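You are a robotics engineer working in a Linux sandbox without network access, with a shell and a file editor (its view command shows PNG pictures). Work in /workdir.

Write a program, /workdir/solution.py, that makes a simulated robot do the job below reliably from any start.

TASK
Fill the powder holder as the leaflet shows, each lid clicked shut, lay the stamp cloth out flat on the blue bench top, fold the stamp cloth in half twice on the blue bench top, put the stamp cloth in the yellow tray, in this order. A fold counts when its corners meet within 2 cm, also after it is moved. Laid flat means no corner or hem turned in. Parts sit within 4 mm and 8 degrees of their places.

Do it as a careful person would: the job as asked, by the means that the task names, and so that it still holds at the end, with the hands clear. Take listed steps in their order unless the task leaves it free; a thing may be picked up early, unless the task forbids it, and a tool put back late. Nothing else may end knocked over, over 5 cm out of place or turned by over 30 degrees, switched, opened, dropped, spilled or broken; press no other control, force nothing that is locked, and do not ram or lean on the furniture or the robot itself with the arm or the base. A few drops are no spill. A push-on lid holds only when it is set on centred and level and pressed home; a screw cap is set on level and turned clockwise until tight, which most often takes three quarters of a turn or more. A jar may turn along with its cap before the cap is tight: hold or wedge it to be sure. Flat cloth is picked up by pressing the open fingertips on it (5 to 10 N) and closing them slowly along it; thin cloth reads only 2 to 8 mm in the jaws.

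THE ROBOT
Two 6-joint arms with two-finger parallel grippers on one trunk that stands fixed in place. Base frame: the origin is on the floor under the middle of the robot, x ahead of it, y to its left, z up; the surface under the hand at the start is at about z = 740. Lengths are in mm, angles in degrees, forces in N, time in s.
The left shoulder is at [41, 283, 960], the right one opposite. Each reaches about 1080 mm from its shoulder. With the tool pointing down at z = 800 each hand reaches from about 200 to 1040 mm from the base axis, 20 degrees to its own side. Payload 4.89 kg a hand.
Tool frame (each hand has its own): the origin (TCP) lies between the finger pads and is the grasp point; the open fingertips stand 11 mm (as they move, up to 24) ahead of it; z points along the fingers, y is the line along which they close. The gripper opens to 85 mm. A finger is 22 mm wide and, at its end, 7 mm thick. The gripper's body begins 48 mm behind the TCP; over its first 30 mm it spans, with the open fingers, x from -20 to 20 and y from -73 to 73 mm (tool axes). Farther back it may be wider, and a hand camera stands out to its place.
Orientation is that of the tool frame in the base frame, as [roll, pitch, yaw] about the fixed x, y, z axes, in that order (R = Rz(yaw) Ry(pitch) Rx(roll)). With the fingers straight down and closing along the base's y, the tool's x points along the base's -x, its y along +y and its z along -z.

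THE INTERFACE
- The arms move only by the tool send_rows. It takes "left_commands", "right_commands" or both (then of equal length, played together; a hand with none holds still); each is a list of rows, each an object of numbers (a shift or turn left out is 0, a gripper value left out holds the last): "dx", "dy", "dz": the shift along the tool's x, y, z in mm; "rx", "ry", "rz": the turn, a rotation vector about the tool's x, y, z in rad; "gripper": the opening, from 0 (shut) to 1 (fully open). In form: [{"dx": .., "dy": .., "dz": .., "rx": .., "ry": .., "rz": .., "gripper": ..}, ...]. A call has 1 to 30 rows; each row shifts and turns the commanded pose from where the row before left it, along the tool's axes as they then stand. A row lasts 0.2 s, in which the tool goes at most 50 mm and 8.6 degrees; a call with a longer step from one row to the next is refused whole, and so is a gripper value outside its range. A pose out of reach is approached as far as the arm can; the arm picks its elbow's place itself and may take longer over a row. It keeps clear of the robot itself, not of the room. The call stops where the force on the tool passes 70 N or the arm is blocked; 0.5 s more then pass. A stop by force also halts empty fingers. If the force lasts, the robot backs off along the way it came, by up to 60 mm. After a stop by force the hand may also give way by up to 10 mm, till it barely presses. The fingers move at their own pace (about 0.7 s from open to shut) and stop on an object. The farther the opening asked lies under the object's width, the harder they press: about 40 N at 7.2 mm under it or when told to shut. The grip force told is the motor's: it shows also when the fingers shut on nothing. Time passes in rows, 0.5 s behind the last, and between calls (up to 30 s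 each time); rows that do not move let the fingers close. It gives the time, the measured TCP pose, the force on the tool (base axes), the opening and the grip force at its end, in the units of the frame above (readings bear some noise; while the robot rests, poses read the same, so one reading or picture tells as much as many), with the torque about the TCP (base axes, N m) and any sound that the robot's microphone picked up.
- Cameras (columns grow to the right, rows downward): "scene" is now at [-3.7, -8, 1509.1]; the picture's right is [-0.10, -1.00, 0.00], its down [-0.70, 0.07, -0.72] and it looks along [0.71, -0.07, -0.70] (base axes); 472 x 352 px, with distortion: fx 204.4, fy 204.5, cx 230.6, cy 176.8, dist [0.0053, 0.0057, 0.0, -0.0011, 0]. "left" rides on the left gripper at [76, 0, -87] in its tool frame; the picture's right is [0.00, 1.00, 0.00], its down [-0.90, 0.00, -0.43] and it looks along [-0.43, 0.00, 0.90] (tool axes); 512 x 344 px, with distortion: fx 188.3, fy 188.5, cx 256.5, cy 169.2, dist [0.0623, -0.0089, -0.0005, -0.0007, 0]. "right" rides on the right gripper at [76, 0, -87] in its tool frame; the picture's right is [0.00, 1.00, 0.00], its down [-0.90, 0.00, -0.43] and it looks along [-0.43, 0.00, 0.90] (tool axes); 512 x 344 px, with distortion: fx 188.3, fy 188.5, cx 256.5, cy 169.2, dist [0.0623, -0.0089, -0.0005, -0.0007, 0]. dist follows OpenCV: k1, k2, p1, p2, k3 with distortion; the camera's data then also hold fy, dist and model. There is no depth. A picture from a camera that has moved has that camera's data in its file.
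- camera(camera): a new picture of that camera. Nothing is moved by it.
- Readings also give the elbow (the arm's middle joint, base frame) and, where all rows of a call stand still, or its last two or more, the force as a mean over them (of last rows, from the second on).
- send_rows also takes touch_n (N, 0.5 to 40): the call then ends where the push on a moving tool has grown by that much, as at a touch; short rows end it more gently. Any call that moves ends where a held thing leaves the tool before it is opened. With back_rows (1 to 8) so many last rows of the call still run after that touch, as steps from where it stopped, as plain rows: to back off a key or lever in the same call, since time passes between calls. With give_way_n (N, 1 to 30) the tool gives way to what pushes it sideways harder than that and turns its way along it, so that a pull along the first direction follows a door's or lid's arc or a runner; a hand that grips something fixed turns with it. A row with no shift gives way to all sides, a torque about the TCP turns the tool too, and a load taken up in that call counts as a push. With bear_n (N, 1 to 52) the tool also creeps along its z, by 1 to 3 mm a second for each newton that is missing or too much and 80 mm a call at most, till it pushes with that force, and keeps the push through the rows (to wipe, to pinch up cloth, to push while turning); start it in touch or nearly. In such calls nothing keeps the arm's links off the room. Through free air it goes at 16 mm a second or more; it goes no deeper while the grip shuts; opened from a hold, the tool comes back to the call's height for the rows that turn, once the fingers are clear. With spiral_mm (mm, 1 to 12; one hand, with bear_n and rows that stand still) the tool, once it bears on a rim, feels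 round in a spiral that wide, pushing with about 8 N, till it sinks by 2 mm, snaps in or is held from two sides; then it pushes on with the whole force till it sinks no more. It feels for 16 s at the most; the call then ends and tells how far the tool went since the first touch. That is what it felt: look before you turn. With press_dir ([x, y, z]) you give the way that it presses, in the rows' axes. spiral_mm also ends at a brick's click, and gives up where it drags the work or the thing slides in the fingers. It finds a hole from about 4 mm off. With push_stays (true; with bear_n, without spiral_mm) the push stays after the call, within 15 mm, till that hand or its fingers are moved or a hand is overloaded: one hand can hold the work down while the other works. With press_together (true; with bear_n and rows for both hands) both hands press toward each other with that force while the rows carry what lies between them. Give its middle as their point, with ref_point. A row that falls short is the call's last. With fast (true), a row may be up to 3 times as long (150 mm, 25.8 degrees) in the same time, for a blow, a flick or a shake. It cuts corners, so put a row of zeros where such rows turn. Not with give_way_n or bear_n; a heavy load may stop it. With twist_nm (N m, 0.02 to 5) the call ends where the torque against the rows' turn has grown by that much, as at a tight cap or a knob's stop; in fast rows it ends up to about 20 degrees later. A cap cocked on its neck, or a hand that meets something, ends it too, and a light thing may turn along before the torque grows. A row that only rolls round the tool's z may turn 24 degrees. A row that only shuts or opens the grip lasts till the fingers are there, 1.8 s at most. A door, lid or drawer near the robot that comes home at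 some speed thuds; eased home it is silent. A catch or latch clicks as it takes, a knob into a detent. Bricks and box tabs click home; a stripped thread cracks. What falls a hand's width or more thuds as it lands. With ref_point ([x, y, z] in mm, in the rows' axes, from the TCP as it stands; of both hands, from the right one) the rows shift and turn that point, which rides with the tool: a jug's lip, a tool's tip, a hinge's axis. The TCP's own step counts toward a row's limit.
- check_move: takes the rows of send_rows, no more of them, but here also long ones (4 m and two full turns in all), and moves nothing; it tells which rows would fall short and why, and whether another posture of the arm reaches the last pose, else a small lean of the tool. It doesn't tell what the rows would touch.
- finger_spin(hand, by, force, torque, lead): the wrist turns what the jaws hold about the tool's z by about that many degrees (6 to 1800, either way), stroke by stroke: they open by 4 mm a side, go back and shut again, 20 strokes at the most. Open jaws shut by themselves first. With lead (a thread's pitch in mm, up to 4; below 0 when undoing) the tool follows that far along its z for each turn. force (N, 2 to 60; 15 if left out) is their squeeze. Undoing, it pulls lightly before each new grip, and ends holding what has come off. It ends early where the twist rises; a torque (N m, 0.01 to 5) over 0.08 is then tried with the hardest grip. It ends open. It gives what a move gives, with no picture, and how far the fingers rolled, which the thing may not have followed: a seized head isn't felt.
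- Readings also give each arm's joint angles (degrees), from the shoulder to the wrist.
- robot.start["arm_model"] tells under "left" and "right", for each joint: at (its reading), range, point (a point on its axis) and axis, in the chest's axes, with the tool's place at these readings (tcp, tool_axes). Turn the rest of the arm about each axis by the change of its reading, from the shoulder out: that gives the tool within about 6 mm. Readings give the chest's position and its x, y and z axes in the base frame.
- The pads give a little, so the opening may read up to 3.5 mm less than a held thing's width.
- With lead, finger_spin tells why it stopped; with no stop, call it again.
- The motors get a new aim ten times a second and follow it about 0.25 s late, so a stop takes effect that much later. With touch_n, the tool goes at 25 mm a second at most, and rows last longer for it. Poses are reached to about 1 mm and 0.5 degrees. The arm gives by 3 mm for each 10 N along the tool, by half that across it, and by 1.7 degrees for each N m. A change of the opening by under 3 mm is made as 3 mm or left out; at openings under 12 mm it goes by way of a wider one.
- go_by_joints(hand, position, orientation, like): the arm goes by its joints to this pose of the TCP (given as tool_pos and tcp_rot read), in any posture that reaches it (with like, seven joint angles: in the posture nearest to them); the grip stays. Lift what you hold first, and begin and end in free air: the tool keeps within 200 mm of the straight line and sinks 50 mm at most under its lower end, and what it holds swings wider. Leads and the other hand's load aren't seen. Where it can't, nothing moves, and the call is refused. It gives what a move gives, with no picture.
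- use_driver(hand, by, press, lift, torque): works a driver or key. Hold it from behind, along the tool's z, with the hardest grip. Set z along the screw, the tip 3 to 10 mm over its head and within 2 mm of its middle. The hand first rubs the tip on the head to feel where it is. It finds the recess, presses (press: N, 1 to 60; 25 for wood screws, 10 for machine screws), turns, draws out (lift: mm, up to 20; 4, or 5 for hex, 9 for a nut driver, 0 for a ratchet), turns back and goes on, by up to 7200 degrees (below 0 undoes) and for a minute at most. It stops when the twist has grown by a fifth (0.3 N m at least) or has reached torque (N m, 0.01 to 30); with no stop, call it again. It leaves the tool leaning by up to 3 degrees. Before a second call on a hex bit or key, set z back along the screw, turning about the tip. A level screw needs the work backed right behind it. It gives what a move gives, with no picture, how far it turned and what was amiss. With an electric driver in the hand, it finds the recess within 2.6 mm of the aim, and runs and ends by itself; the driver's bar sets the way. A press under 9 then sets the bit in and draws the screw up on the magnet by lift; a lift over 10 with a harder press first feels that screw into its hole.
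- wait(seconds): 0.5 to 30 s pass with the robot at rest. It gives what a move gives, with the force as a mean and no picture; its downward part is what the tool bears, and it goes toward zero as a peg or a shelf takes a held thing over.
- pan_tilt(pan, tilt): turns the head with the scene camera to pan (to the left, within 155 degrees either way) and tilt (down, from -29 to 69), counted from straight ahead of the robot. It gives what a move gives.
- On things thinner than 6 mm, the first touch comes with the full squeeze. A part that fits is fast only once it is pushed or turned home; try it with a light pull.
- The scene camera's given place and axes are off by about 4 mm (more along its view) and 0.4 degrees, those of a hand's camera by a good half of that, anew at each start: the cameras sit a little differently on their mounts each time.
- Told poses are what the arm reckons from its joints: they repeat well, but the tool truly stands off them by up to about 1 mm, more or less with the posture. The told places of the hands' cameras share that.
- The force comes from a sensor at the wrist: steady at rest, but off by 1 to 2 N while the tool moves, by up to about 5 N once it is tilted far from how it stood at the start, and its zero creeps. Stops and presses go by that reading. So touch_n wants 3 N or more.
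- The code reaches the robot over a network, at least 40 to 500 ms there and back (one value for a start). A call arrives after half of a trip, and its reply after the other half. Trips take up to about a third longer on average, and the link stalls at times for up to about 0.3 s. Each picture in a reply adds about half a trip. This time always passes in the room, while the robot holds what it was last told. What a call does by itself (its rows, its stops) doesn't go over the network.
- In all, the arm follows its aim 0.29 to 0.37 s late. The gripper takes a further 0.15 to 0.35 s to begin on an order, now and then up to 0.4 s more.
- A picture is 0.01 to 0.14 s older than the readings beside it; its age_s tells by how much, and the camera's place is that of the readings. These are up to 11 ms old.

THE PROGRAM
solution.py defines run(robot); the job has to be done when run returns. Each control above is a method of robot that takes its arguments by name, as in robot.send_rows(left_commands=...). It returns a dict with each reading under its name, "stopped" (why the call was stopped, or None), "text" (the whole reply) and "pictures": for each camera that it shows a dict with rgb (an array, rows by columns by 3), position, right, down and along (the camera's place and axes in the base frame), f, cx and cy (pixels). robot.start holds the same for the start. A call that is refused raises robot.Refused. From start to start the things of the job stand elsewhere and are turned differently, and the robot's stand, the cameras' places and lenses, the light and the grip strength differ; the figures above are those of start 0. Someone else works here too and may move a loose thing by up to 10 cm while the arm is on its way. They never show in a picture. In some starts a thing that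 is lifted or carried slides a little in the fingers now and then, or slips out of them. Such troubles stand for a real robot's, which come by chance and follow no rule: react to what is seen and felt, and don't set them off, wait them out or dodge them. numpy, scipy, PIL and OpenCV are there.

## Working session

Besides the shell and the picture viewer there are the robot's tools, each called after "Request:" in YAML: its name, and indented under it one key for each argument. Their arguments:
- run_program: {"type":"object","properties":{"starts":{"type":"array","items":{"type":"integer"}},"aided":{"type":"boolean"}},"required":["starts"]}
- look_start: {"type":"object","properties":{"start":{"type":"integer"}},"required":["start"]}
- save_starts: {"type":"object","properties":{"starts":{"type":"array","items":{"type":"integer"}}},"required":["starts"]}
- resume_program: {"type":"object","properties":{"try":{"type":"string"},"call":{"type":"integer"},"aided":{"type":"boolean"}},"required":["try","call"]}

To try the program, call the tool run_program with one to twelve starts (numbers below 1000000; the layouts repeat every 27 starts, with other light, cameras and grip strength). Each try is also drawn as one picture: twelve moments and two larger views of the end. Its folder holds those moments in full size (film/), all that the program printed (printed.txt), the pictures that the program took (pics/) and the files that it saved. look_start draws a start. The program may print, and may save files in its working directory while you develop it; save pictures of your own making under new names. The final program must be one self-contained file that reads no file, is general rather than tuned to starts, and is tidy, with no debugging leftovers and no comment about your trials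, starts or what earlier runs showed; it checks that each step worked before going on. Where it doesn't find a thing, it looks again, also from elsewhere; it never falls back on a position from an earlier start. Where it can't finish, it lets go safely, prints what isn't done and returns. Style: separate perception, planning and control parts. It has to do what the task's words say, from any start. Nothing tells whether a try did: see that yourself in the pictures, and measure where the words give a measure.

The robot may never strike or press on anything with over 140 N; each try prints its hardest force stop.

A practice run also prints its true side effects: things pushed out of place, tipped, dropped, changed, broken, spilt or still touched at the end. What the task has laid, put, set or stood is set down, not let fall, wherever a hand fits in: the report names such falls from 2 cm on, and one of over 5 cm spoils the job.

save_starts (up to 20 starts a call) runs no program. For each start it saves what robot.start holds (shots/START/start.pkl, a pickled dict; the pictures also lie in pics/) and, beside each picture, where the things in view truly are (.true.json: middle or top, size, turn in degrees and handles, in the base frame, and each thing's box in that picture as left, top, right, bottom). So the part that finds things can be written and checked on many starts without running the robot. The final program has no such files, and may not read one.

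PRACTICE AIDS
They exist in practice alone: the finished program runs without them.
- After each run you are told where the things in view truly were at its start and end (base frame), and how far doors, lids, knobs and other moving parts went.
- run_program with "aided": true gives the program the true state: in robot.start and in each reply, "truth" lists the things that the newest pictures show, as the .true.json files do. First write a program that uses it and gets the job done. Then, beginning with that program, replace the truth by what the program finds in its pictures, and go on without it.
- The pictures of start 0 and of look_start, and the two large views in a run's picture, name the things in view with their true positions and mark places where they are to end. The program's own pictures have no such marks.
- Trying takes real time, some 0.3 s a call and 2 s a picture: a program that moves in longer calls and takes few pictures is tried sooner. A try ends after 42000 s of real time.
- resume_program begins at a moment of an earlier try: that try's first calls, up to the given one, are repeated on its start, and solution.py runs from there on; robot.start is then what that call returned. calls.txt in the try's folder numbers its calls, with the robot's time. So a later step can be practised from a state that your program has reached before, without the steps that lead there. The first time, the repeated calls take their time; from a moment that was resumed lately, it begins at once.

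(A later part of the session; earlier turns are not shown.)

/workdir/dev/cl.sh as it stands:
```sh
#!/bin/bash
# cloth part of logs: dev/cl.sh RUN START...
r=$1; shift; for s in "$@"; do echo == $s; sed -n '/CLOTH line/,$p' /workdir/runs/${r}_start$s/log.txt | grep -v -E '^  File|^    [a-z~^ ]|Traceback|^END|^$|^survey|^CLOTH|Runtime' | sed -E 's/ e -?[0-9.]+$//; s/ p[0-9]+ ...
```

Request:
run_program:
  starts: [654,655,656,657,658,659,660,661,662,663,664,665]
  aided: true

```text
start 654: the program ran to its end; ended at 750 s after 322 calls; force stops 0; side effects: none; picture: runs/025_start654/film.png
truly, at the start (base frame, mm): powder holder middle [974.0, -190.0, 749.0], turned -89.0 degrees; champagne powder jar middle [878.0, 164.0, 757.0], turned -16.0 degrees; white powder jar middle [751.0, -45.0, 757.0], turned 5.0 degrees; teal powder jar middle [1055.0, -98.0, 757.0], turned -94.0 degrees; ruby powder jar middle [738.0, 349.0, 757.0], turned -57.0 degrees; anti static dabber middle [706.0, 99.0, 776.0], turned -170.0 degrees; powder brush middle [822.0, 43.0, 776.0], turned 48.0 degrees; gold jar lid middle [851.0, -67.0, 746.0], turned 97.0 degrees; white jar lid middle [848.0, 255.0, 746.0], turned 45.0 degrees; teal jar lid middle [699.0, 161.0, 746.0], turned 180.0 degrees; red jar lid middle [872.0, 341.0, 746.0], turned -154.0 degrees; stamp cloth middle [795.0, -267.0, 755.0], its own corners [[800.0, -186.0, 743.0], [870.0, -228.0, 741.0], [846.0, -378.0, 741.0], [680.0, -355.0, 741.0]], 36% lying open; blue bench top top [919.0, -175.0, 740.0], turned -90.0 degrees; cloth tray top [891.0, -510.0, 744.0], turned -82.0 degrees; yellow tray middle [891.0, -510.0, 751.0], turned -82.0 degrees
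truly, at the end (base frame, mm): powder holder middle [1040.0, -206.0, 749.0], turned -59.0 degrees; champagne powder jar middle [980.0, -92.0, 762.0], turned 9.0 degrees; white powder jar middle [1010.0, -141.0, 762.0], turned 34.0 degrees; teal powder jar middle [1039.0, -190.0, 762.0], turned -55.0 degrees; ruby powder jar middle [1069.0, -240.0, 762.0], turned -65.0 degrees; anti static dabber middle [1096.0, -282.0, 781.0], turned -170.0 degrees; powder brush middle [1118.0, -319.0, 781.0], turned 54.0 degrees; gold jar lid middle [980.0, -92.0, 778.0], turned 135.0 degrees; white jar lid middle [1010.0, -141.0, 778.0], turned 53.0 degrees; teal jar lid middle [1039.0, -190.0, 778.0], turned -165.0 degrees; red jar lid middle [1069.0, -240.0, 778.0], turned -154.0 degrees; stamp cloth middle [891.0, -519.0, 749.0], its own corners [[809.0, -473.0, 750.0], [814.0, -482.0, 745.0], [813.0, -477.0, 746.0], [813.0, -468.0, 747.0]], 26% lying open; blue bench top top [919.0, -175.0, 740.0], turned -90.0 degrees; cloth tray top [891.0, -510.0, 744.0], turned -82.0 degrees; yellow tray middle [891.0, -510.0, 751.0], turned -82.0 degrees
Looking again, as something is in the way of the fingers.
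The job is done.

start 655: the program ran to its end; ended at 1409 s after 614 calls; force stops 0; side effects: none; picture: runs/025_start655/film.png
truly, at the start (base frame, mm): powder holder middle [1004.0, -147.0, 749.0], turned 109.0 degrees; champagne powder jar middle [705.0, 266.0, 757.0], turned 57.0 degrees; white powder jar middle [738.0, 495.0, 757.0], turned -27.0 degrees; teal powder jar middle [808.0, 317.0, 757.0], turned -121.0 degrees; ruby powder jar middle [904.0, 140.0, 757.0], turned 94.0 degrees; anti static dabber middle [635.0, 240.0, 776.0], turned -154.0 degrees; powder brush middle [884.0, 56.0, 776.0], turned 131.0 degrees; gold jar lid middle [746.0, 170.0, 746.0], turned 152.0 degrees; white jar lid middle [811.0, 37.0, 746.0], turned 73.0 degrees; teal jar lid middle [715.0, 343.0, 746.0], turned -12.0 degrees; red jar lid middle [737.0, 63.0, 746.0], turned 164.0 degrees; stamp cloth middle [739.0, -85.0, 756.0], its own corners [[748.0, -15.0, 741.0], [808.0, -52.0, 741.0], [799.0, -203.0, 758.0], [632.0, -130.0, 741.0]], 35% lying open; blue bench top top [869.0, -75.0, 740.0], turned -90.0 degrees; cloth tray top [759.0, -415.0, 744.0], turned -82.0 degrees; yellow tray middle [759.0, -415.0, 751.0], turned -82.0 degrees
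truly, at the end (base frame, mm): powder holder middle [1022.0, -101.0, 749.0], turned 77.0 degrees; white powder jar middle [1000.0, -168.0, 762.0], turned -63.0 degrees; teal powder jar middle [1013.0, -112.0, 762.0], turned -142.0 degrees; ruby powder jar middle [1025.0, -55.0, 762.0], turned 80.0 degrees; anti static dabber middle [1035.0, -8.0, 781.0], turned -170.0 degrees; powder brush middle [1046.0, 34.0, 781.0], turned 139.0 degrees; gold jar lid middle [987.0, -224.0, 778.0], turned 131.0 degrees; white jar lid middle [1000.0, -168.0, 778.0], turned 45.0 degrees; teal jar lid middle [1013.0, -112.0, 778.0], turned -33.0 degrees; red jar lid middle [1025.0, -55.0, 778.0], turned 157.0 degrees; stamp cloth middle [763.0, -424.0, 749.0], its own corners [[691.0, -367.0, 749.0], [704.0, -359.0, 753.0], [699.0, -360.0, 753.0], [696.0, -368.0, 757.0]], 27% lying open; blue bench top top [869.0, -75.0, 740.0], turned -90.0 degrees; cloth tray top [759.0, -415.0, 744.0], turned -82.0 degrees; yellow tray middle [759.0, -415.0, 751.0], turned -82.0 degrees
The job is done.

start 656: the program ran to its end; ended at 672 s after 310 calls; force stops 0; side effects: none; picture: runs/025_start656/film.png
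truly, at the start (base frame, mm): powder holder middle [970.0, -98.0, 749.0], turned -76.0 degrees; champagne powder jar middle [852.0, 65.0, 757.0], turned -7.0 degrees; white powder jar middle [880.0, 365.0, 757.0], turned -24.0 degrees; teal powder jar middle [807.0, 415.0, 757.0], turned 24.0 degrees; ruby powder jar middle [882.0, 197.0, 757.0], turned 45.0 degrees; anti static dabber middle [815.0, 306.0, 776.0], turned -5.0 degrees; powder brush middle [672.0, 116.0, 776.0], turned 96.0 degrees; gold jar lid middle [758.0, 41.0, 746.0], turned 44.0 degrees; white jar lid middle [643.0, 436.0, 746.0], turned -102.0 degrees; teal jar lid middle [780.0, 244.0, 746.0], turned -105.0 degrees; red jar lid middle [752.0, 155.0, 746.0], turned -26.0 degrees; stamp cloth middle [737.0, -120.0, 758.0], its own corners [[743.0, -47.0, 741.0], [810.0, -88.0, 741.0], [792.0, -234.0, 755.0], [613.0, -163.0, 765.0]], 30% lying open; blue bench top top [869.0, -75.0, 740.0], turned -90.0 degrees
truly, at the end (base frame, mm): powder holder middle [1006.0, -146.0, 749.0], turned -116.0 degrees; champagne powder jar middle [1069.0, -34.0, 762.0], turned -14.0 degrees; white powder jar middle [1044.0, -85.0, 762.0], turned -55.0 degrees; teal powder jar middle [1019.0, -137.0, 762.0], turned -15.0 degrees; ruby powder jar middle [993.0, -189.0, 762.0], turned 22.0 degrees; anti static dabber middle [971.0, -233.0, 781.0], turned -43.0 degrees; powder brush middle [952.0, -271.0, 781.0], turned 64.0 degrees; gold jar lid middle [1069.0, -34.0, 778.0], turned 43.0 degrees; white jar lid middle [1044.0, -85.0, 778.0], turned -147.0 degrees; teal jar lid middle [1019.0, -137.0, 778.0], turned -129.0 degrees; red jar lid middle [993.0, -189.0, 778.0], turned -49.0 degrees; stamp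 cloth middle [882.0, -413.0, 748.0], its own corners [[958.0, -367.0, 751.0], [965.0, -372.0, 753.0], [963.0, -368.0, 747.0], [960.0, -378.0, 746.0]], 27% lying open; blue bench top top [869.0, -75.0, 740.0], turned -90.0 degrees; cloth tray top [891.0, -410.0, 744.0], turned -101.0 degrees; yellow tray middle [891.0, -410.0, 751.0], turned -101.0 degrees
The job is done.

start 657: the program ran to its end; ended at 1248 s after 548 calls; force stops 0; side effects: none; picture: runs/025_start657/film.png
truly, at the start (base frame, mm): powder holder middle [964.0, -106.0, 749.0], turned -58.0 degrees; champagne powder jar middle [743.0, 95.0, 757.0], turned -179.0 degrees; white powder jar middle [895.0, 278.0, 757.0], turned 80.0 degrees; teal powder jar middle [821.0, 375.0, 757.0], turned -28.0 degrees; ruby powder jar middle [677.0, 421.0, 757.0], turned -160.0 degrees; anti static dabber middle [867.0, 215.0, 776.0], turned 82.0 degrees; powder brush middle [783.0, 205.0, 776.0], turned 48.0 degrees; gold jar lid middle [720.0, 185.0, 746.0], turned 172.0 degrees; white jar lid middle [716.0, 30.0, 746.0], turned -173.0 degrees; teal jar lid middle [752.0, 278.0, 746.0], turned -34.0 degrees; red jar lid middle [832.0, 121.0, 746.0], turned 157.0 degrees; stamp cloth middle [748.0, -110.0, 756.0], its own corners [[760.0, -41.0, 743.0], [822.0, -78.0, 741.0], [801.0, -237.0, 752.0], [634.0, -133.0, 741.0]], 34% lying open; blue bench top top [869.0, -75.0, 740.0], turned -90.0 degrees; cloth tray top [833.0, -423.0, 744.0], turned -110.0 degrees; yellow tray middle [833.0, -423.0, 751.0], turned -110.0 degrees
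truly, at the end (base frame, mm): powder holder middle [1011.0, -193.0, 749.0], turned -115.0 degrees; champagne powder jar middle [1073.0, -80.0, 762.0], turned 140.0 degrees; white powder jar middle [1049.0, -132.0, 762.0], turned 24.0 degrees; teal powder jar middle [1024.0, -184.0, 762.0], turned -99.0 degrees; ruby powder jar middle [999.0, -237.0, 762.0], turned 122.0 degrees; anti static dabber middle [976.0, -280.0, 781.0], turned 92.0 degrees; powder brush middle [958.0, -320.0, 781.0], turned -1.0 degrees; gold jar lid middle [1073.0, -80.0, 778.0], turned 131.0 degrees; white jar lid middle [1049.0, -132.0, 778.0], turned 146.0 degrees; teal jar lid middle [1024.0, -184.0, 778.0], turned -98.0 degrees; red jar lid middle [999.0, -237.0, 778.0], turned 101.0 degrees; stamp cloth middle [830.0, -417.0, 748.0], its own corners [[907.0, -370.0, 745.0], [904.0, -373.0, 758.0], [913.0, -374.0, 749.0], [910.0, -377.0, 747.0]], 27% lying open; blue bench top top [869.0, -75.0, 740.0], turned -90.0 degrees; cloth tray top [833.0, -423.0, 744.0], turned -110.0 degrees; yellow tray middle [833.0, -423.0, 751.0], turned -110.0 degrees
The job is done.

start 658: the program ran to its end; ended at 932 s after 398 calls; force stops 0; side effects: none; picture: runs/025_start658/film.png
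truly, at the start (base frame, mm): powder holder middle [933.0, -129.0, 749.0], turned -89.0 degrees; champagne powder jar middle [871.0, 406.0, 757.0], turned 171.0 degrees; white powder jar middle [838.0, 110.0, 757.0], turned -176.0 degrees; teal powder jar middle [731.0, 43.0, 757.0], turned 88.0 degrees; ruby powder jar middle [766.0, 313.0, 757.0], turned 173.0 degrees; anti static dabber middle [902.0, 151.0, 776.0], turned -118.0 degrees; powder brush middle [696.0, 245.0, 776.0], turned 57.0 degrees; gold jar lid middle [690.0, 184.0, 746.0], turned 7.0 degrees; white jar lid middle [727.0, 110.0, 746.0], turned -23.0 degrees; teal jar lid middle [863.0, 225.0, 746.0], turned 1.0 degrees; red jar lid middle [691.0, 329.0, 746.0], turned -44.0 degrees; stamp cloth middle [780.0, -116.0, 757.0], its own corners [[777.0, -51.0, 749.0], [848.0, -78.0, 741.0], [821.0, -229.0, 741.0], [647.0, -118.0, 741.0]], 35% lying open; blue bench top top [869.0, -75.0, 740.0], turned -90.0 degrees; cloth tray top [786.0, -449.0, 744.0], turned -120.0 degrees; yellow tray middle [786.0, -449.0, 751.0], turned -120.0 degrees; powder leaflet middle [1039.0, 320.0, 873.0], turned -90.0 degrees
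truly, at the end (base frame, mm): powder holder middle [1008.0, -88.0, 749.0], turned -98.0 degrees; champagne powder jar middle [1032.0, 38.0, 762.0], turned 141.0 degrees; white powder jar middle [1024.0, -18.0, 762.0], turned 169.0 degrees; teal powder jar middle [1017.0, -76.0, 762.0], turned 73.0 degrees; ruby powder jar middle [1010.0, -134.0, 762.0], turned 135.0 degrees; anti static dabber middle [1003.0, -183.0, 781.0], turned -95.0 degrees; powder brush middle [998.0, -225.0, 781.0], turned 19.0 degrees; gold jar lid middle [1032.0, 38.0, 778.0], turned -8.0 degrees; white jar lid middle [1024.0, -18.0, 778.0], turned -32.0 degrees; teal jar lid middle [1017.0, -76.0, 778.0], turned -21.0 degrees; red jar lid middle [1010.0, -134.0, 778.0], turned -82.0 degrees; stamp cloth middle [777.0, -454.0, 748.0], its own corners [[745.0, -370.0, 745.0], [748.0, -372.0, 759.0], [750.0, -368.0, 757.0], [754.0, -381.0, 753.0]], 26% lying open; blue bench top top [869.0, -75.0, 740.0], turned -90.0 degrees; cloth tray top [786.0, -449.0, 744.0], turned -120.0 degrees; yellow tray middle [786.0, -449.0, 751.0], turned -120.0 degrees
The job is done.

start 659: the program ran to its end; ended at 726 s after 353 calls; force stops 0; side effects: none; picture: runs/025_start659/film.png
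truly, at the start (base frame, mm): powder holder middle [1024.0, -37.0, 749.0], turned 179.0 degrees; champagne powder jar middle [795.0, -18.0, 757.0], turned -29.0 degrees; white powder jar middle [927.0, 177.0, 757.0], turned -79.0 degrees; teal powder jar middle [929.0, 303.0, 757.0], turned -49.0 degrees; ruby powder jar middle [692.0, 157.0, 757.0], turned -89.0 degrees; anti static dabber middle [735.0, -17.0, 776.0], turned 45.0 degrees; powder brush middle [893.0, 74.0, 776.0], turned -155.0 degrees; gold jar lid middle [741.0, 394.0, 746.0], turned 107.0 degrees; white jar lid middle [822.0, 121.0, 746.0], turned -25.0 degrees; teal jar lid middle [736.0, 92.0, 746.0], turned 0.0 degrees; red jar lid middle [793.0, 221.0, 746.0], turned 140.0 degrees; stamp cloth middle [796.0, -160.0, 756.0], its own corners [[808.0, -85.0, 751.0], [873.0, -129.0, 741.0], [845.0, -279.0, 741.0], [665.0, -187.0, 741.0]], 34% lying open; blue bench top top [919.0, -125.0, 740.0], turned -90.0 degrees; cloth tray top [811.0, -435.0, 744.0], turned -113.0 degrees; yellow tray middle [811.0, -435.0, 751.0], turned -113.0 degrees
truly, at the end (base frame, mm): powder holder middle [1044.0, -171.0, 749.0], turned 116.0 degrees; champagne powder jar middle [1095.0, -291.0, 762.0], turned -67.0 degrees; teal powder jar middle [1044.0, -186.0, 762.0], turned -103.0 degrees; ruby powder jar middle [1018.0, -135.0, 762.0], turned -117.0 degrees; anti static dabber middle [996.0, -90.0, 781.0], turned 30.0 degrees; powder brush middle [977.0, -51.0, 781.0], turned -164.0 degrees; gold jar lid middle [1095.0, -291.0, 778.0], turned 38.0 degrees; white jar lid middle [1069.0, -239.0, 778.0], turned -49.0 degrees; teal jar lid middle [1044.0, -186.0, 778.0], turned -38.0 degrees; red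 jar lid middle [1018.0, -135.0, 778.0], turned 102.0 degrees; stamp cloth middle [811.0, -446.0, 748.0], its own corners [[783.0, -360.0, 753.0], [788.0, -358.0, 751.0], [788.0, -357.0, 750.0], [787.0, -362.0, 745.0]], 27% lying open; blue bench top top [919.0, -125.0, 740.0], turned -90.0 degrees; cloth tray top [811.0, -435.0, 744.0], turned -113.0 degrees; yellow tray middle [811.0, -435.0, 751.0], turned -113.0 degrees
Looking again, as the teal jar is not where it was.
The job is done.

start 660: the program ran to its end; ended at 706 s after 346 calls; force stops 0; side effects: none; picture: runs/025_start660/film.png
truly, at the start (base frame, mm): powder holder middle [1042.0, -156.0, 749.0], turned 89.0 degrees; champagne powder jar middle [773.0, 110.0, 757.0], turned -142.0 degrees; white powder jar middle [830.0, 235.0, 757.0], turned 158.0 degrees; teal powder jar middle [914.0, 10.0, 757.0], turned -21.0 degrees; ruby powder jar middle [687.0, 60.0, 757.0], turned -12.0 degrees; anti static dabber middle [774.0, 39.0, 776.0], turned 45.0 degrees; powder brush middle [707.0, 306.0, 776.0], turned -161.0 degrees; gold jar lid middle [703.0, 208.0, 746.0], turned 36.0 degrees; white jar lid middle [861.0, 335.0, 746.0], turned -109.0 degrees; teal jar lid middle [795.0, 329.0, 746.0], turned -1.0 degrees; red jar lid middle [878.0, 117.0, 746.0], turned 52.0 degrees; stamp cloth middle [735.0, -97.0, 758.0], its own corners [[744.0, -26.0, 741.0], [809.0, -65.0, 741.0], [793.0, -212.0, 741.0], [618.0, -136.0, 741.0]], 33% lying open; blue bench top top [869.0, -75.0, 740.0], turned -90.0 degrees; cloth tray top [779.0, -365.0, 744.0], turned -101.0 degrees; yellow tray middle [779.0, -365.0, 751.0], turned -101.0 degrees
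truly, at the end (base frame, mm): powder holder middle [1016.0, -111.0, 749.0], turned 78.0 degrees; champagne powder jar middle [983.0, -236.0, 762.0], turned -149.0 degrees; white powder jar middle [995.0, -180.0, 762.0], turned 153.0 degrees; teal powder jar middle [1008.0, -122.0, 762.0], turned -12.0 degrees; ruby powder jar middle [1018.0, -65.0, 762.0], turned -11.0 degrees; anti static dabber middle [1028.0, -18.0, 781.0], turned 54.0 degrees; powder brush middle [1039.0, 24.0, 781.0], turned -166.0 degrees; gold jar lid middle [983.0, -236.0, 778.0], turned 22.0 degrees; white jar lid middle [995.0, -180.0, 778.0], turned -123.0 degrees; teal jar lid middle [1008.0, -122.0, 778.0], turned -12.0 degrees; red jar lid middle [1018.0, -65.0, 778.0], turned 61.0 degrees; stamp cloth middle [780.0, -370.0, 749.0], its own corners [[720.0, -302.0, 745.0], [721.0, -302.0, 754.0], [726.0, -295.0, 749.0], [725.0, -300.0, 747.0]], 26% lying open; blue bench top top [869.0, -75.0, 740.0], turned -90.0 degrees; cloth tray top [779.0, -365.0, 744.0], turned -101.0 degrees; yellow tray middle [779.0, -365.0, 751.0], turned -101.0 degrees
Looking again, as the fingers missed.
The job is done.

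start 661: the program ran to its end; ended at 754 s after 329 calls; force stops 0; side effects: none; picture: runs/025_start661/film.png
truly, at the start (base frame, mm): powder holder middle [954.0, -114.0, 749.0], turned 73.0 degrees; champagne powder jar middle [752.0, 120.0, 757.0], turned -88.0 degrees; white powder jar middle [701.0, 453.0, 757.0], turned -65.0 degrees; teal powder jar middle [797.0, 310.0, 757.0], turned -160.0 degrees; ruby powder jar middle [824.0, 113.0, 757.0], turned 119.0 degrees; anti static dabber middle [734.0, 257.0, 776.0], turned -39.0 degrees; powder brush middle [700.0, 206.0, 776.0], turned -15.0 degrees; gold jar lid middle [703.0, 335.0, 746.0], turned 179.0 degrees; white jar lid middle [660.0, 94.0, 746.0], turned 173.0 degrees; teal jar lid middle [893.0, 210.0, 746.0], turned -92.0 degrees; red jar lid middle [745.0, 26.0, 746.0], turned -91.0 degrees; stamp cloth middle [726.0, -98.0, 755.0], its own corners [[740.0, -20.0, 745.0], [804.0, -58.0, 741.0], [778.0, -217.0, 741.0], [593.0, -167.0, 744.0]], 38% lying open; blue bench top top [869.0, -75.0, 740.0], turned -90.0 degrees; cloth tray top [869.0, -434.0, 744.0], turned -77.0 degrees; powder leaflet middle [1042.0, 307.0, 873.0], turned -90.0 degrees; yellow tray middle [869.0, -434.0, 751.0], turned -77.0 degrees
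truly, at the end (base frame, mm): powder holder middle [922.0, -261.0, 749.0], turned 10.0 degrees; champagne powder jar middle [794.0, -278.0, 762.0], turned -173.0 degrees; white powder jar middle [852.0, -268.0, 762.0], turned -164.0 degrees; teal powder jar middle [908.0, -257.0, 762.0], turned 114.0 degrees; ruby powder jar middle [965.0, -247.0, 762.0], turned 48.0 degrees; anti static dabber middle [1013.0, -238.0, 781.0], turned -118.0 degrees; powder brush middle [1055.0, -229.0, 781.0], turned -86.0 degrees; gold jar lid middle [794.0, -278.0, 778.0], turned 78.0 degrees; white jar lid middle [852.0, -268.0, 778.0], turned 87.0 degrees; teal jar lid middle [908.0, -257.0, 778.0], turned -179.0 degrees; red jar lid middle [965.0, -247.0, 778.0], turned -155.0 degrees; stamp cloth middle [864.0, -430.0, 748.0], its own corners [[899.0, -345.0, 745.0], [904.0, -349.0, 747.0], [907.0, -351.0, 747.0], [903.0, -348.0, 746.0]], 26% lying open; blue bench top top [869.0, -75.0, 740.0], turned -90.0 degrees; cloth tray top [869.0, -434.0, 744.0], turned -77.0 degrees; yellow tray middle [869.0, -434.0, 751.0], turned -77.0 degrees
The job is done.

start 662: the program ran to its end; ended at 808 s after 357 calls; force stops 0; side effects: none; picture: runs/025_start662/film.png
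truly, at the start (base frame, mm): powder holder middle [1022.0, -178.0, 749.0], turned 82.0 degrees; champagne powder jar middle [753.0, 328.0, 757.0], turned 65.0 degrees; white powder jar middle [896.0, 227.0, 757.0], turned -74.0 degrees; teal powder jar middle [623.0, 302.0, 757.0], turned 0.0 degrees; ruby powder jar middle [724.0, 141.0, 757.0], turned 81.0 degrees; anti static dabber middle [708.0, 467.0, 776.0], turned 28.0 degrees; powder brush middle [836.0, 388.0, 776.0], turned 20.0 degrees; gold jar lid middle [661.0, 230.0, 746.0], turned -114.0 degrees; white jar lid middle [737.0, 55.0, 746.0], turned 150.0 degrees; teal jar lid middle [655.0, 144.0, 746.0], turned 165.0 degrees; red jar lid middle [849.0, 83.0, 746.0], turned -103.0 degrees; stamp cloth middle [748.0, -110.0, 756.0], its own corners [[760.0, -41.0, 743.0], [822.0, -78.0, 741.0], [801.0, -237.0, 752.0], [634.0, -133.0, 741.0]], 34% lying open; blue bench top top [869.0, -75.0, 740.0], turned -90.0 degrees; cloth tray top [724.0, -377.0, 744.0], turned -95.0 degrees; yellow tray middle [724.0, -377.0, 751.0], turned -95.0 degrees; powder leaflet middle [1047.0, 263.0, 873.0], turned -90.0 degrees
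truly, at the end (base frame, mm): powder holder middle [1004.0, -142.0, 749.0], turned 76.0 degrees; champagne powder jar middle [966.0, -265.0, 762.0], turned 29.0 degrees; white powder jar middle [982.0, -209.0, 762.0], turned -43.0 degrees; teal powder jar middle [996.0, -153.0, 762.0], turned -30.0 degrees; ruby powder jar middle [1009.0, -97.0, 762.0], turned 66.0 degrees; anti static dabber middle [1021.0, -48.0, 781.0], turned -11.0 degrees; powder brush middle [1031.0, -7.0, 781.0], turned -3.0 degrees; gold jar lid middle [966.0, -265.0, 778.0], turned -150.0 degrees; white jar lid middle [982.0, -209.0, 778.0], turned 142.0 degrees; teal jar lid middle [996.0, -153.0, 778.0], turned 142.0 degrees; red jar lid middle [1009.0, -97.0, 778.0], turned -113.0 degrees; stamp cloth middle [720.0, -378.0, 748.0], its own corners [[795.0, -325.0, 750.0], [796.0, -327.0, 748.0], [795.0, -326.0, 746.0], [790.0, -323.0, 745.0]], 26% lying open; blue bench top top [869.0, -75.0, 740.0], turned -90.0 degrees; cloth tray top [724.0, -377.0, 744.0], turned -95.0 degrees; yellow tray middle [724.0, -377.0, 751.0], turned -95.0 degrees
Looking again, as the white lid does not go in.
The job is done.

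start 663: the program ran to its end; ended at 1162 s after 516 calls; force stops 0; side effects: none; picture: runs/025_start663/film.png
truly, at the start (base frame, mm): powder holder middle [1035.0, -285.0, 749.0], turned 94.0 degrees; champagne powder jar middle [717.0, -60.0, 757.0], turned 95.0 degrees; white powder jar middle [632.0, 241.0, 757.0], turned -76.0 degrees; teal powder jar middle [753.0, 250.0, 757.0], turned 99.0 degrees; ruby powder jar middle [667.0, 385.0, 757.0], turned 162.0 degrees; anti static dabber middle [882.0, -157.0, 776.0], turned 108.0 degrees; powder brush middle [814.0, 13.0, 776.0], turned 62.0 degrees; gold jar lid middle [777.0, 345.0, 746.0], turned 119.0 degrees; white jar lid middle [711.0, 11.0, 746.0], turned 48.0 degrees; teal jar lid middle [757.0, 130.0, 746.0], turned -11.0 degrees; red jar lid middle [822.0, 188.0, 746.0], turned 94.0 degrees; stamp cloth middle [748.0, -210.0, 756.0], its own corners [[760.0, -141.0, 743.0], [822.0, -178.0, 741.0], [801.0, -337.0, 752.0], [634.0, -233.0, 741.0]], 34% lying open; blue bench top top [869.0, -175.0, 740.0], turned -90.0 degrees; cloth tray top [751.0, -545.0, 744.0], turned -75.0 degrees; yellow tray middle [751.0, -545.0, 751.0], turned -75.0 degrees; powder leaflet middle [1026.0, 203.0, 873.0], turned -91.0 degrees
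truly, at the end (base frame, mm): powder holder middle [971.0, -136.0, 749.0], turned 114.0 degrees; champagne powder jar middle [1017.0, -255.0, 762.0], turned 70.0 degrees; white powder jar middle [993.0, -202.0, 762.0], turned -129.0 degrees; teal powder jar middle [970.0, -149.0, 762.0], turned 70.0 degrees; ruby powder jar middle [947.0, -97.0, 762.0], turned 132.0 degrees; anti static dabber middle [925.0, -53.0, 781.0], turned 123.0 degrees; powder brush middle [907.0, -13.0, 781.0], turned 61.0 degrees; gold jar lid middle [1017.0, -255.0, 778.0], turned 64.0 degrees; white jar lid middle [993.0, -202.0, 778.0], turned 30.0 degrees; teal jar lid middle [970.0, -149.0, 778.0], turned -36.0 degrees; red jar lid middle [947.0, -97.0, 778.0], turned 102.0 degrees; stamp cloth middle [748.0, -556.0, 749.0], its own corners [[673.0, -509.0, 749.0], [677.0, -512.0, 745.0], [668.0, -503.0, 753.0], [671.0, -500.0, 750.0]], 26% lying open; blue bench top top [869.0, -175.0, 740.0], turned -90.0 degrees; cloth tray top [751.0, -545.0, 744.0], turned -75.0 degrees; yellow tray middle [751.0, -545.0, 751.0], turned -75.0 degrees
Looking again, as the teal jar does not go in.
Looking again, as there is no room round the gold lid.
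The job is done.

start 664: the program ran to its end; ended at 784 s after 370 calls; force stops 0; side effects: none; picture: runs/025_start664/film.png
truly, at the start (base frame, mm): powder holder middle [959.0, -36.0, 749.0], turned -94.0 degrees; champagne powder jar middle [797.0, 99.0, 757.0], turned -18.0 degrees; white powder jar middle [706.0, 279.0, 757.0], turned -80.0 degrees; teal powder jar middle [749.0, 187.0, 757.0], turned 169.0 degrees; ruby powder jar middle [815.0, 516.0, 757.0], turned 72.0 degrees; anti static dabber middle [792.0, 344.0, 776.0], turned -93.0 degrees; powder brush middle [714.0, 111.0, 776.0], turned -127.0 degrees; gold jar lid middle [668.0, 350.0, 746.0], turned -112.0 degrees; white jar lid middle [676.0, 510.0, 746.0], turned -15.0 degrees; teal jar lid middle [789.0, 443.0, 746.0], turned -43.0 degrees; red jar lid middle [871.0, 304.0, 746.0], turned -9.0 degrees; stamp cloth middle [760.0, -99.0, 754.0], its own corners [[783.0, -14.0, 741.0], [835.0, -70.0, 741.0], [795.0, -224.0, 741.0], [619.0, -151.0, 741.0]], 37% lying open; blue bench top top [869.0, -25.0, 740.0], turned -90.0 degrees; cloth tray top [773.0, -371.0, 744.0], turned -93.0 degrees; powder leaflet middle [1039.0, 370.0, 873.0], turned -90.0 degrees; yellow tray middle [773.0, -371.0, 751.0], turned -93.0 degrees
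truly, at the end (base frame, mm): powder holder middle [813.0, 419.0, 749.0], turned -63.0 degrees; champagne powder jar middle [762.0, 537.0, 762.0], turned -3.0 degrees; white powder jar middle [788.0, 485.0, 762.0], turned -81.0 degrees; teal powder jar middle [814.0, 434.0, 762.0], turned 176.0 degrees; ruby powder jar middle [840.0, 383.0, 762.0], turned 50.0 degrees; anti static dabber middle [863.0, 338.0, 781.0], turned -108.0 degrees; powder brush middle [882.0, 300.0, 781.0], turned -128.0 degrees; gold jar lid middle [762.0, 537.0, 778.0], turned -112.0 degrees; white jar lid middle [788.0, 485.0, 778.0], turned -38.0 degrees; teal jar lid middle [814.0, 434.0, 778.0], turned -58.0 degrees; red jar lid middle [840.0, 383.0, 778.0], turned -17.0 degrees; stamp cloth middle [775.0, -379.0, 749.0], its own corners [[721.0, -316.0, 753.0], [707.0, -321.0, 747.0], [707.0, -315.0, 748.0], [714.0, -314.0, 751.0]], 26% lying open; blue bench top top [869.0, -25.0, 740.0], turned -90.0 degrees; cloth tray top [773.0, -371.0, 744.0], turned -93.0 degrees; yellow tray middle [773.0, -371.0, 751.0], turned -93.0 degrees
Looking again, as the fingers have no good hold of the cloth.
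The job is done.

start 665: the program ran to its end; ended at 1591 s after 708 calls; force stops 0; side effects: none; picture: runs/025_start665/film.png
truly, at the start (base frame, mm): powder holder middle [993.0, -62.0, 749.0], turned 61.0 degrees; champagne powder jar middle [747.0, 310.0, 757.0], turned 110.0 degrees; white powder jar middle [675.0, 140.0, 757.0], turned -94.0 degrees; teal powder jar middle [739.0, 511.0, 757.0], turned -129.0 degrees; ruby powder jar middle [842.0, 147.0, 757.0], turned 71.0 degrees; anti static dabber middle [706.0, 208.0, 776.0], turned 11.0 degrees; powder brush middle [847.0, 228.0, 776.0], turned -121.0 degrees; gold jar lid middle [648.0, 401.0, 746.0], turned 68.0 degrees; white jar lid middle [772.0, 131.0, 746.0], turned -94.0 degrees; teal jar lid middle [829.0, 288.0, 746.0], turned 6.0 degrees; red jar lid middle [773.0, 393.0, 746.0], turned -56.0 degrees; stamp cloth middle [748.0, -60.0, 756.0], its own corners [[760.0, 9.0, 743.0], [822.0, -28.0, 741.0], [801.0, -187.0, 752.0], [634.0, -83.0, 741.0]], 34% lying open; blue bench top top [869.0, -25.0, 740.0], turned -90.0 degrees; cloth tray top [781.0, -378.0, 744.0], turned -125.0 degrees; yellow tray middle [781.0, -378.0, 751.0], turned -125.0 degrees
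truly, at the end (base frame, mm): powder holder middle [993.0, -191.0, 749.0], turned 69.0 degrees; champagne powder jar middle [940.0, -310.0, 762.0], turned 73.0 degrees; white powder jar middle [961.0, -255.0, 762.0], turned -127.0 degrees; teal powder jar middle [981.0, -200.0, 762.0], turned 179.0 degrees; ruby powder jar middle [1002.0, -147.0, 762.0], turned 55.0 degrees; anti static dabber middle [1019.0, -101.0, 781.0], turned -5.0 degrees; powder brush middle [1035.0, -60.0, 781.0], turned -136.0 degrees; gold jar lid middle [940.0, -310.0, 778.0], turned 22.0 degrees; white jar lid middle [961.0, -255.0, 778.0], turned -117.0 degrees; teal jar lid middle [981.0, -200.0, 778.0], turned -24.0 degrees; red jar lid middle [1002.0, -147.0, 778.0], turned -87.0 degrees; stamp cloth middle [636.0, 15.0, 744.0], its own corners [[688.0, 86.0, 750.0], [698.0, 85.0, 743.0], [697.0, 86.0, 745.0], [693.0, 80.0, 746.0]], 27% lying open; blue bench top top [869.0, -25.0, 740.0], turned -90.0 degrees; cloth tray top [781.0, -378.0, 744.0], turned -125.0 degrees; yellow tray middle [781.0, -378.0, 751.0], turned -125.0 degrees; powder leaflet middle [1041.0, 361.0, 873.0], turned -90.0 degrees
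Looking again, as the fingers missed.
Looking again, as the fingers have no good hold of the cloth.
Looking again, as the fingers have no good hold of the cloth.
Looking again, as the fingers have no good hold of the cloth.
Looking again, as the fingers have no good hold of the cloth.
Not done: lay the cloth flat, fold it, fold it again, put it in the tray.
```

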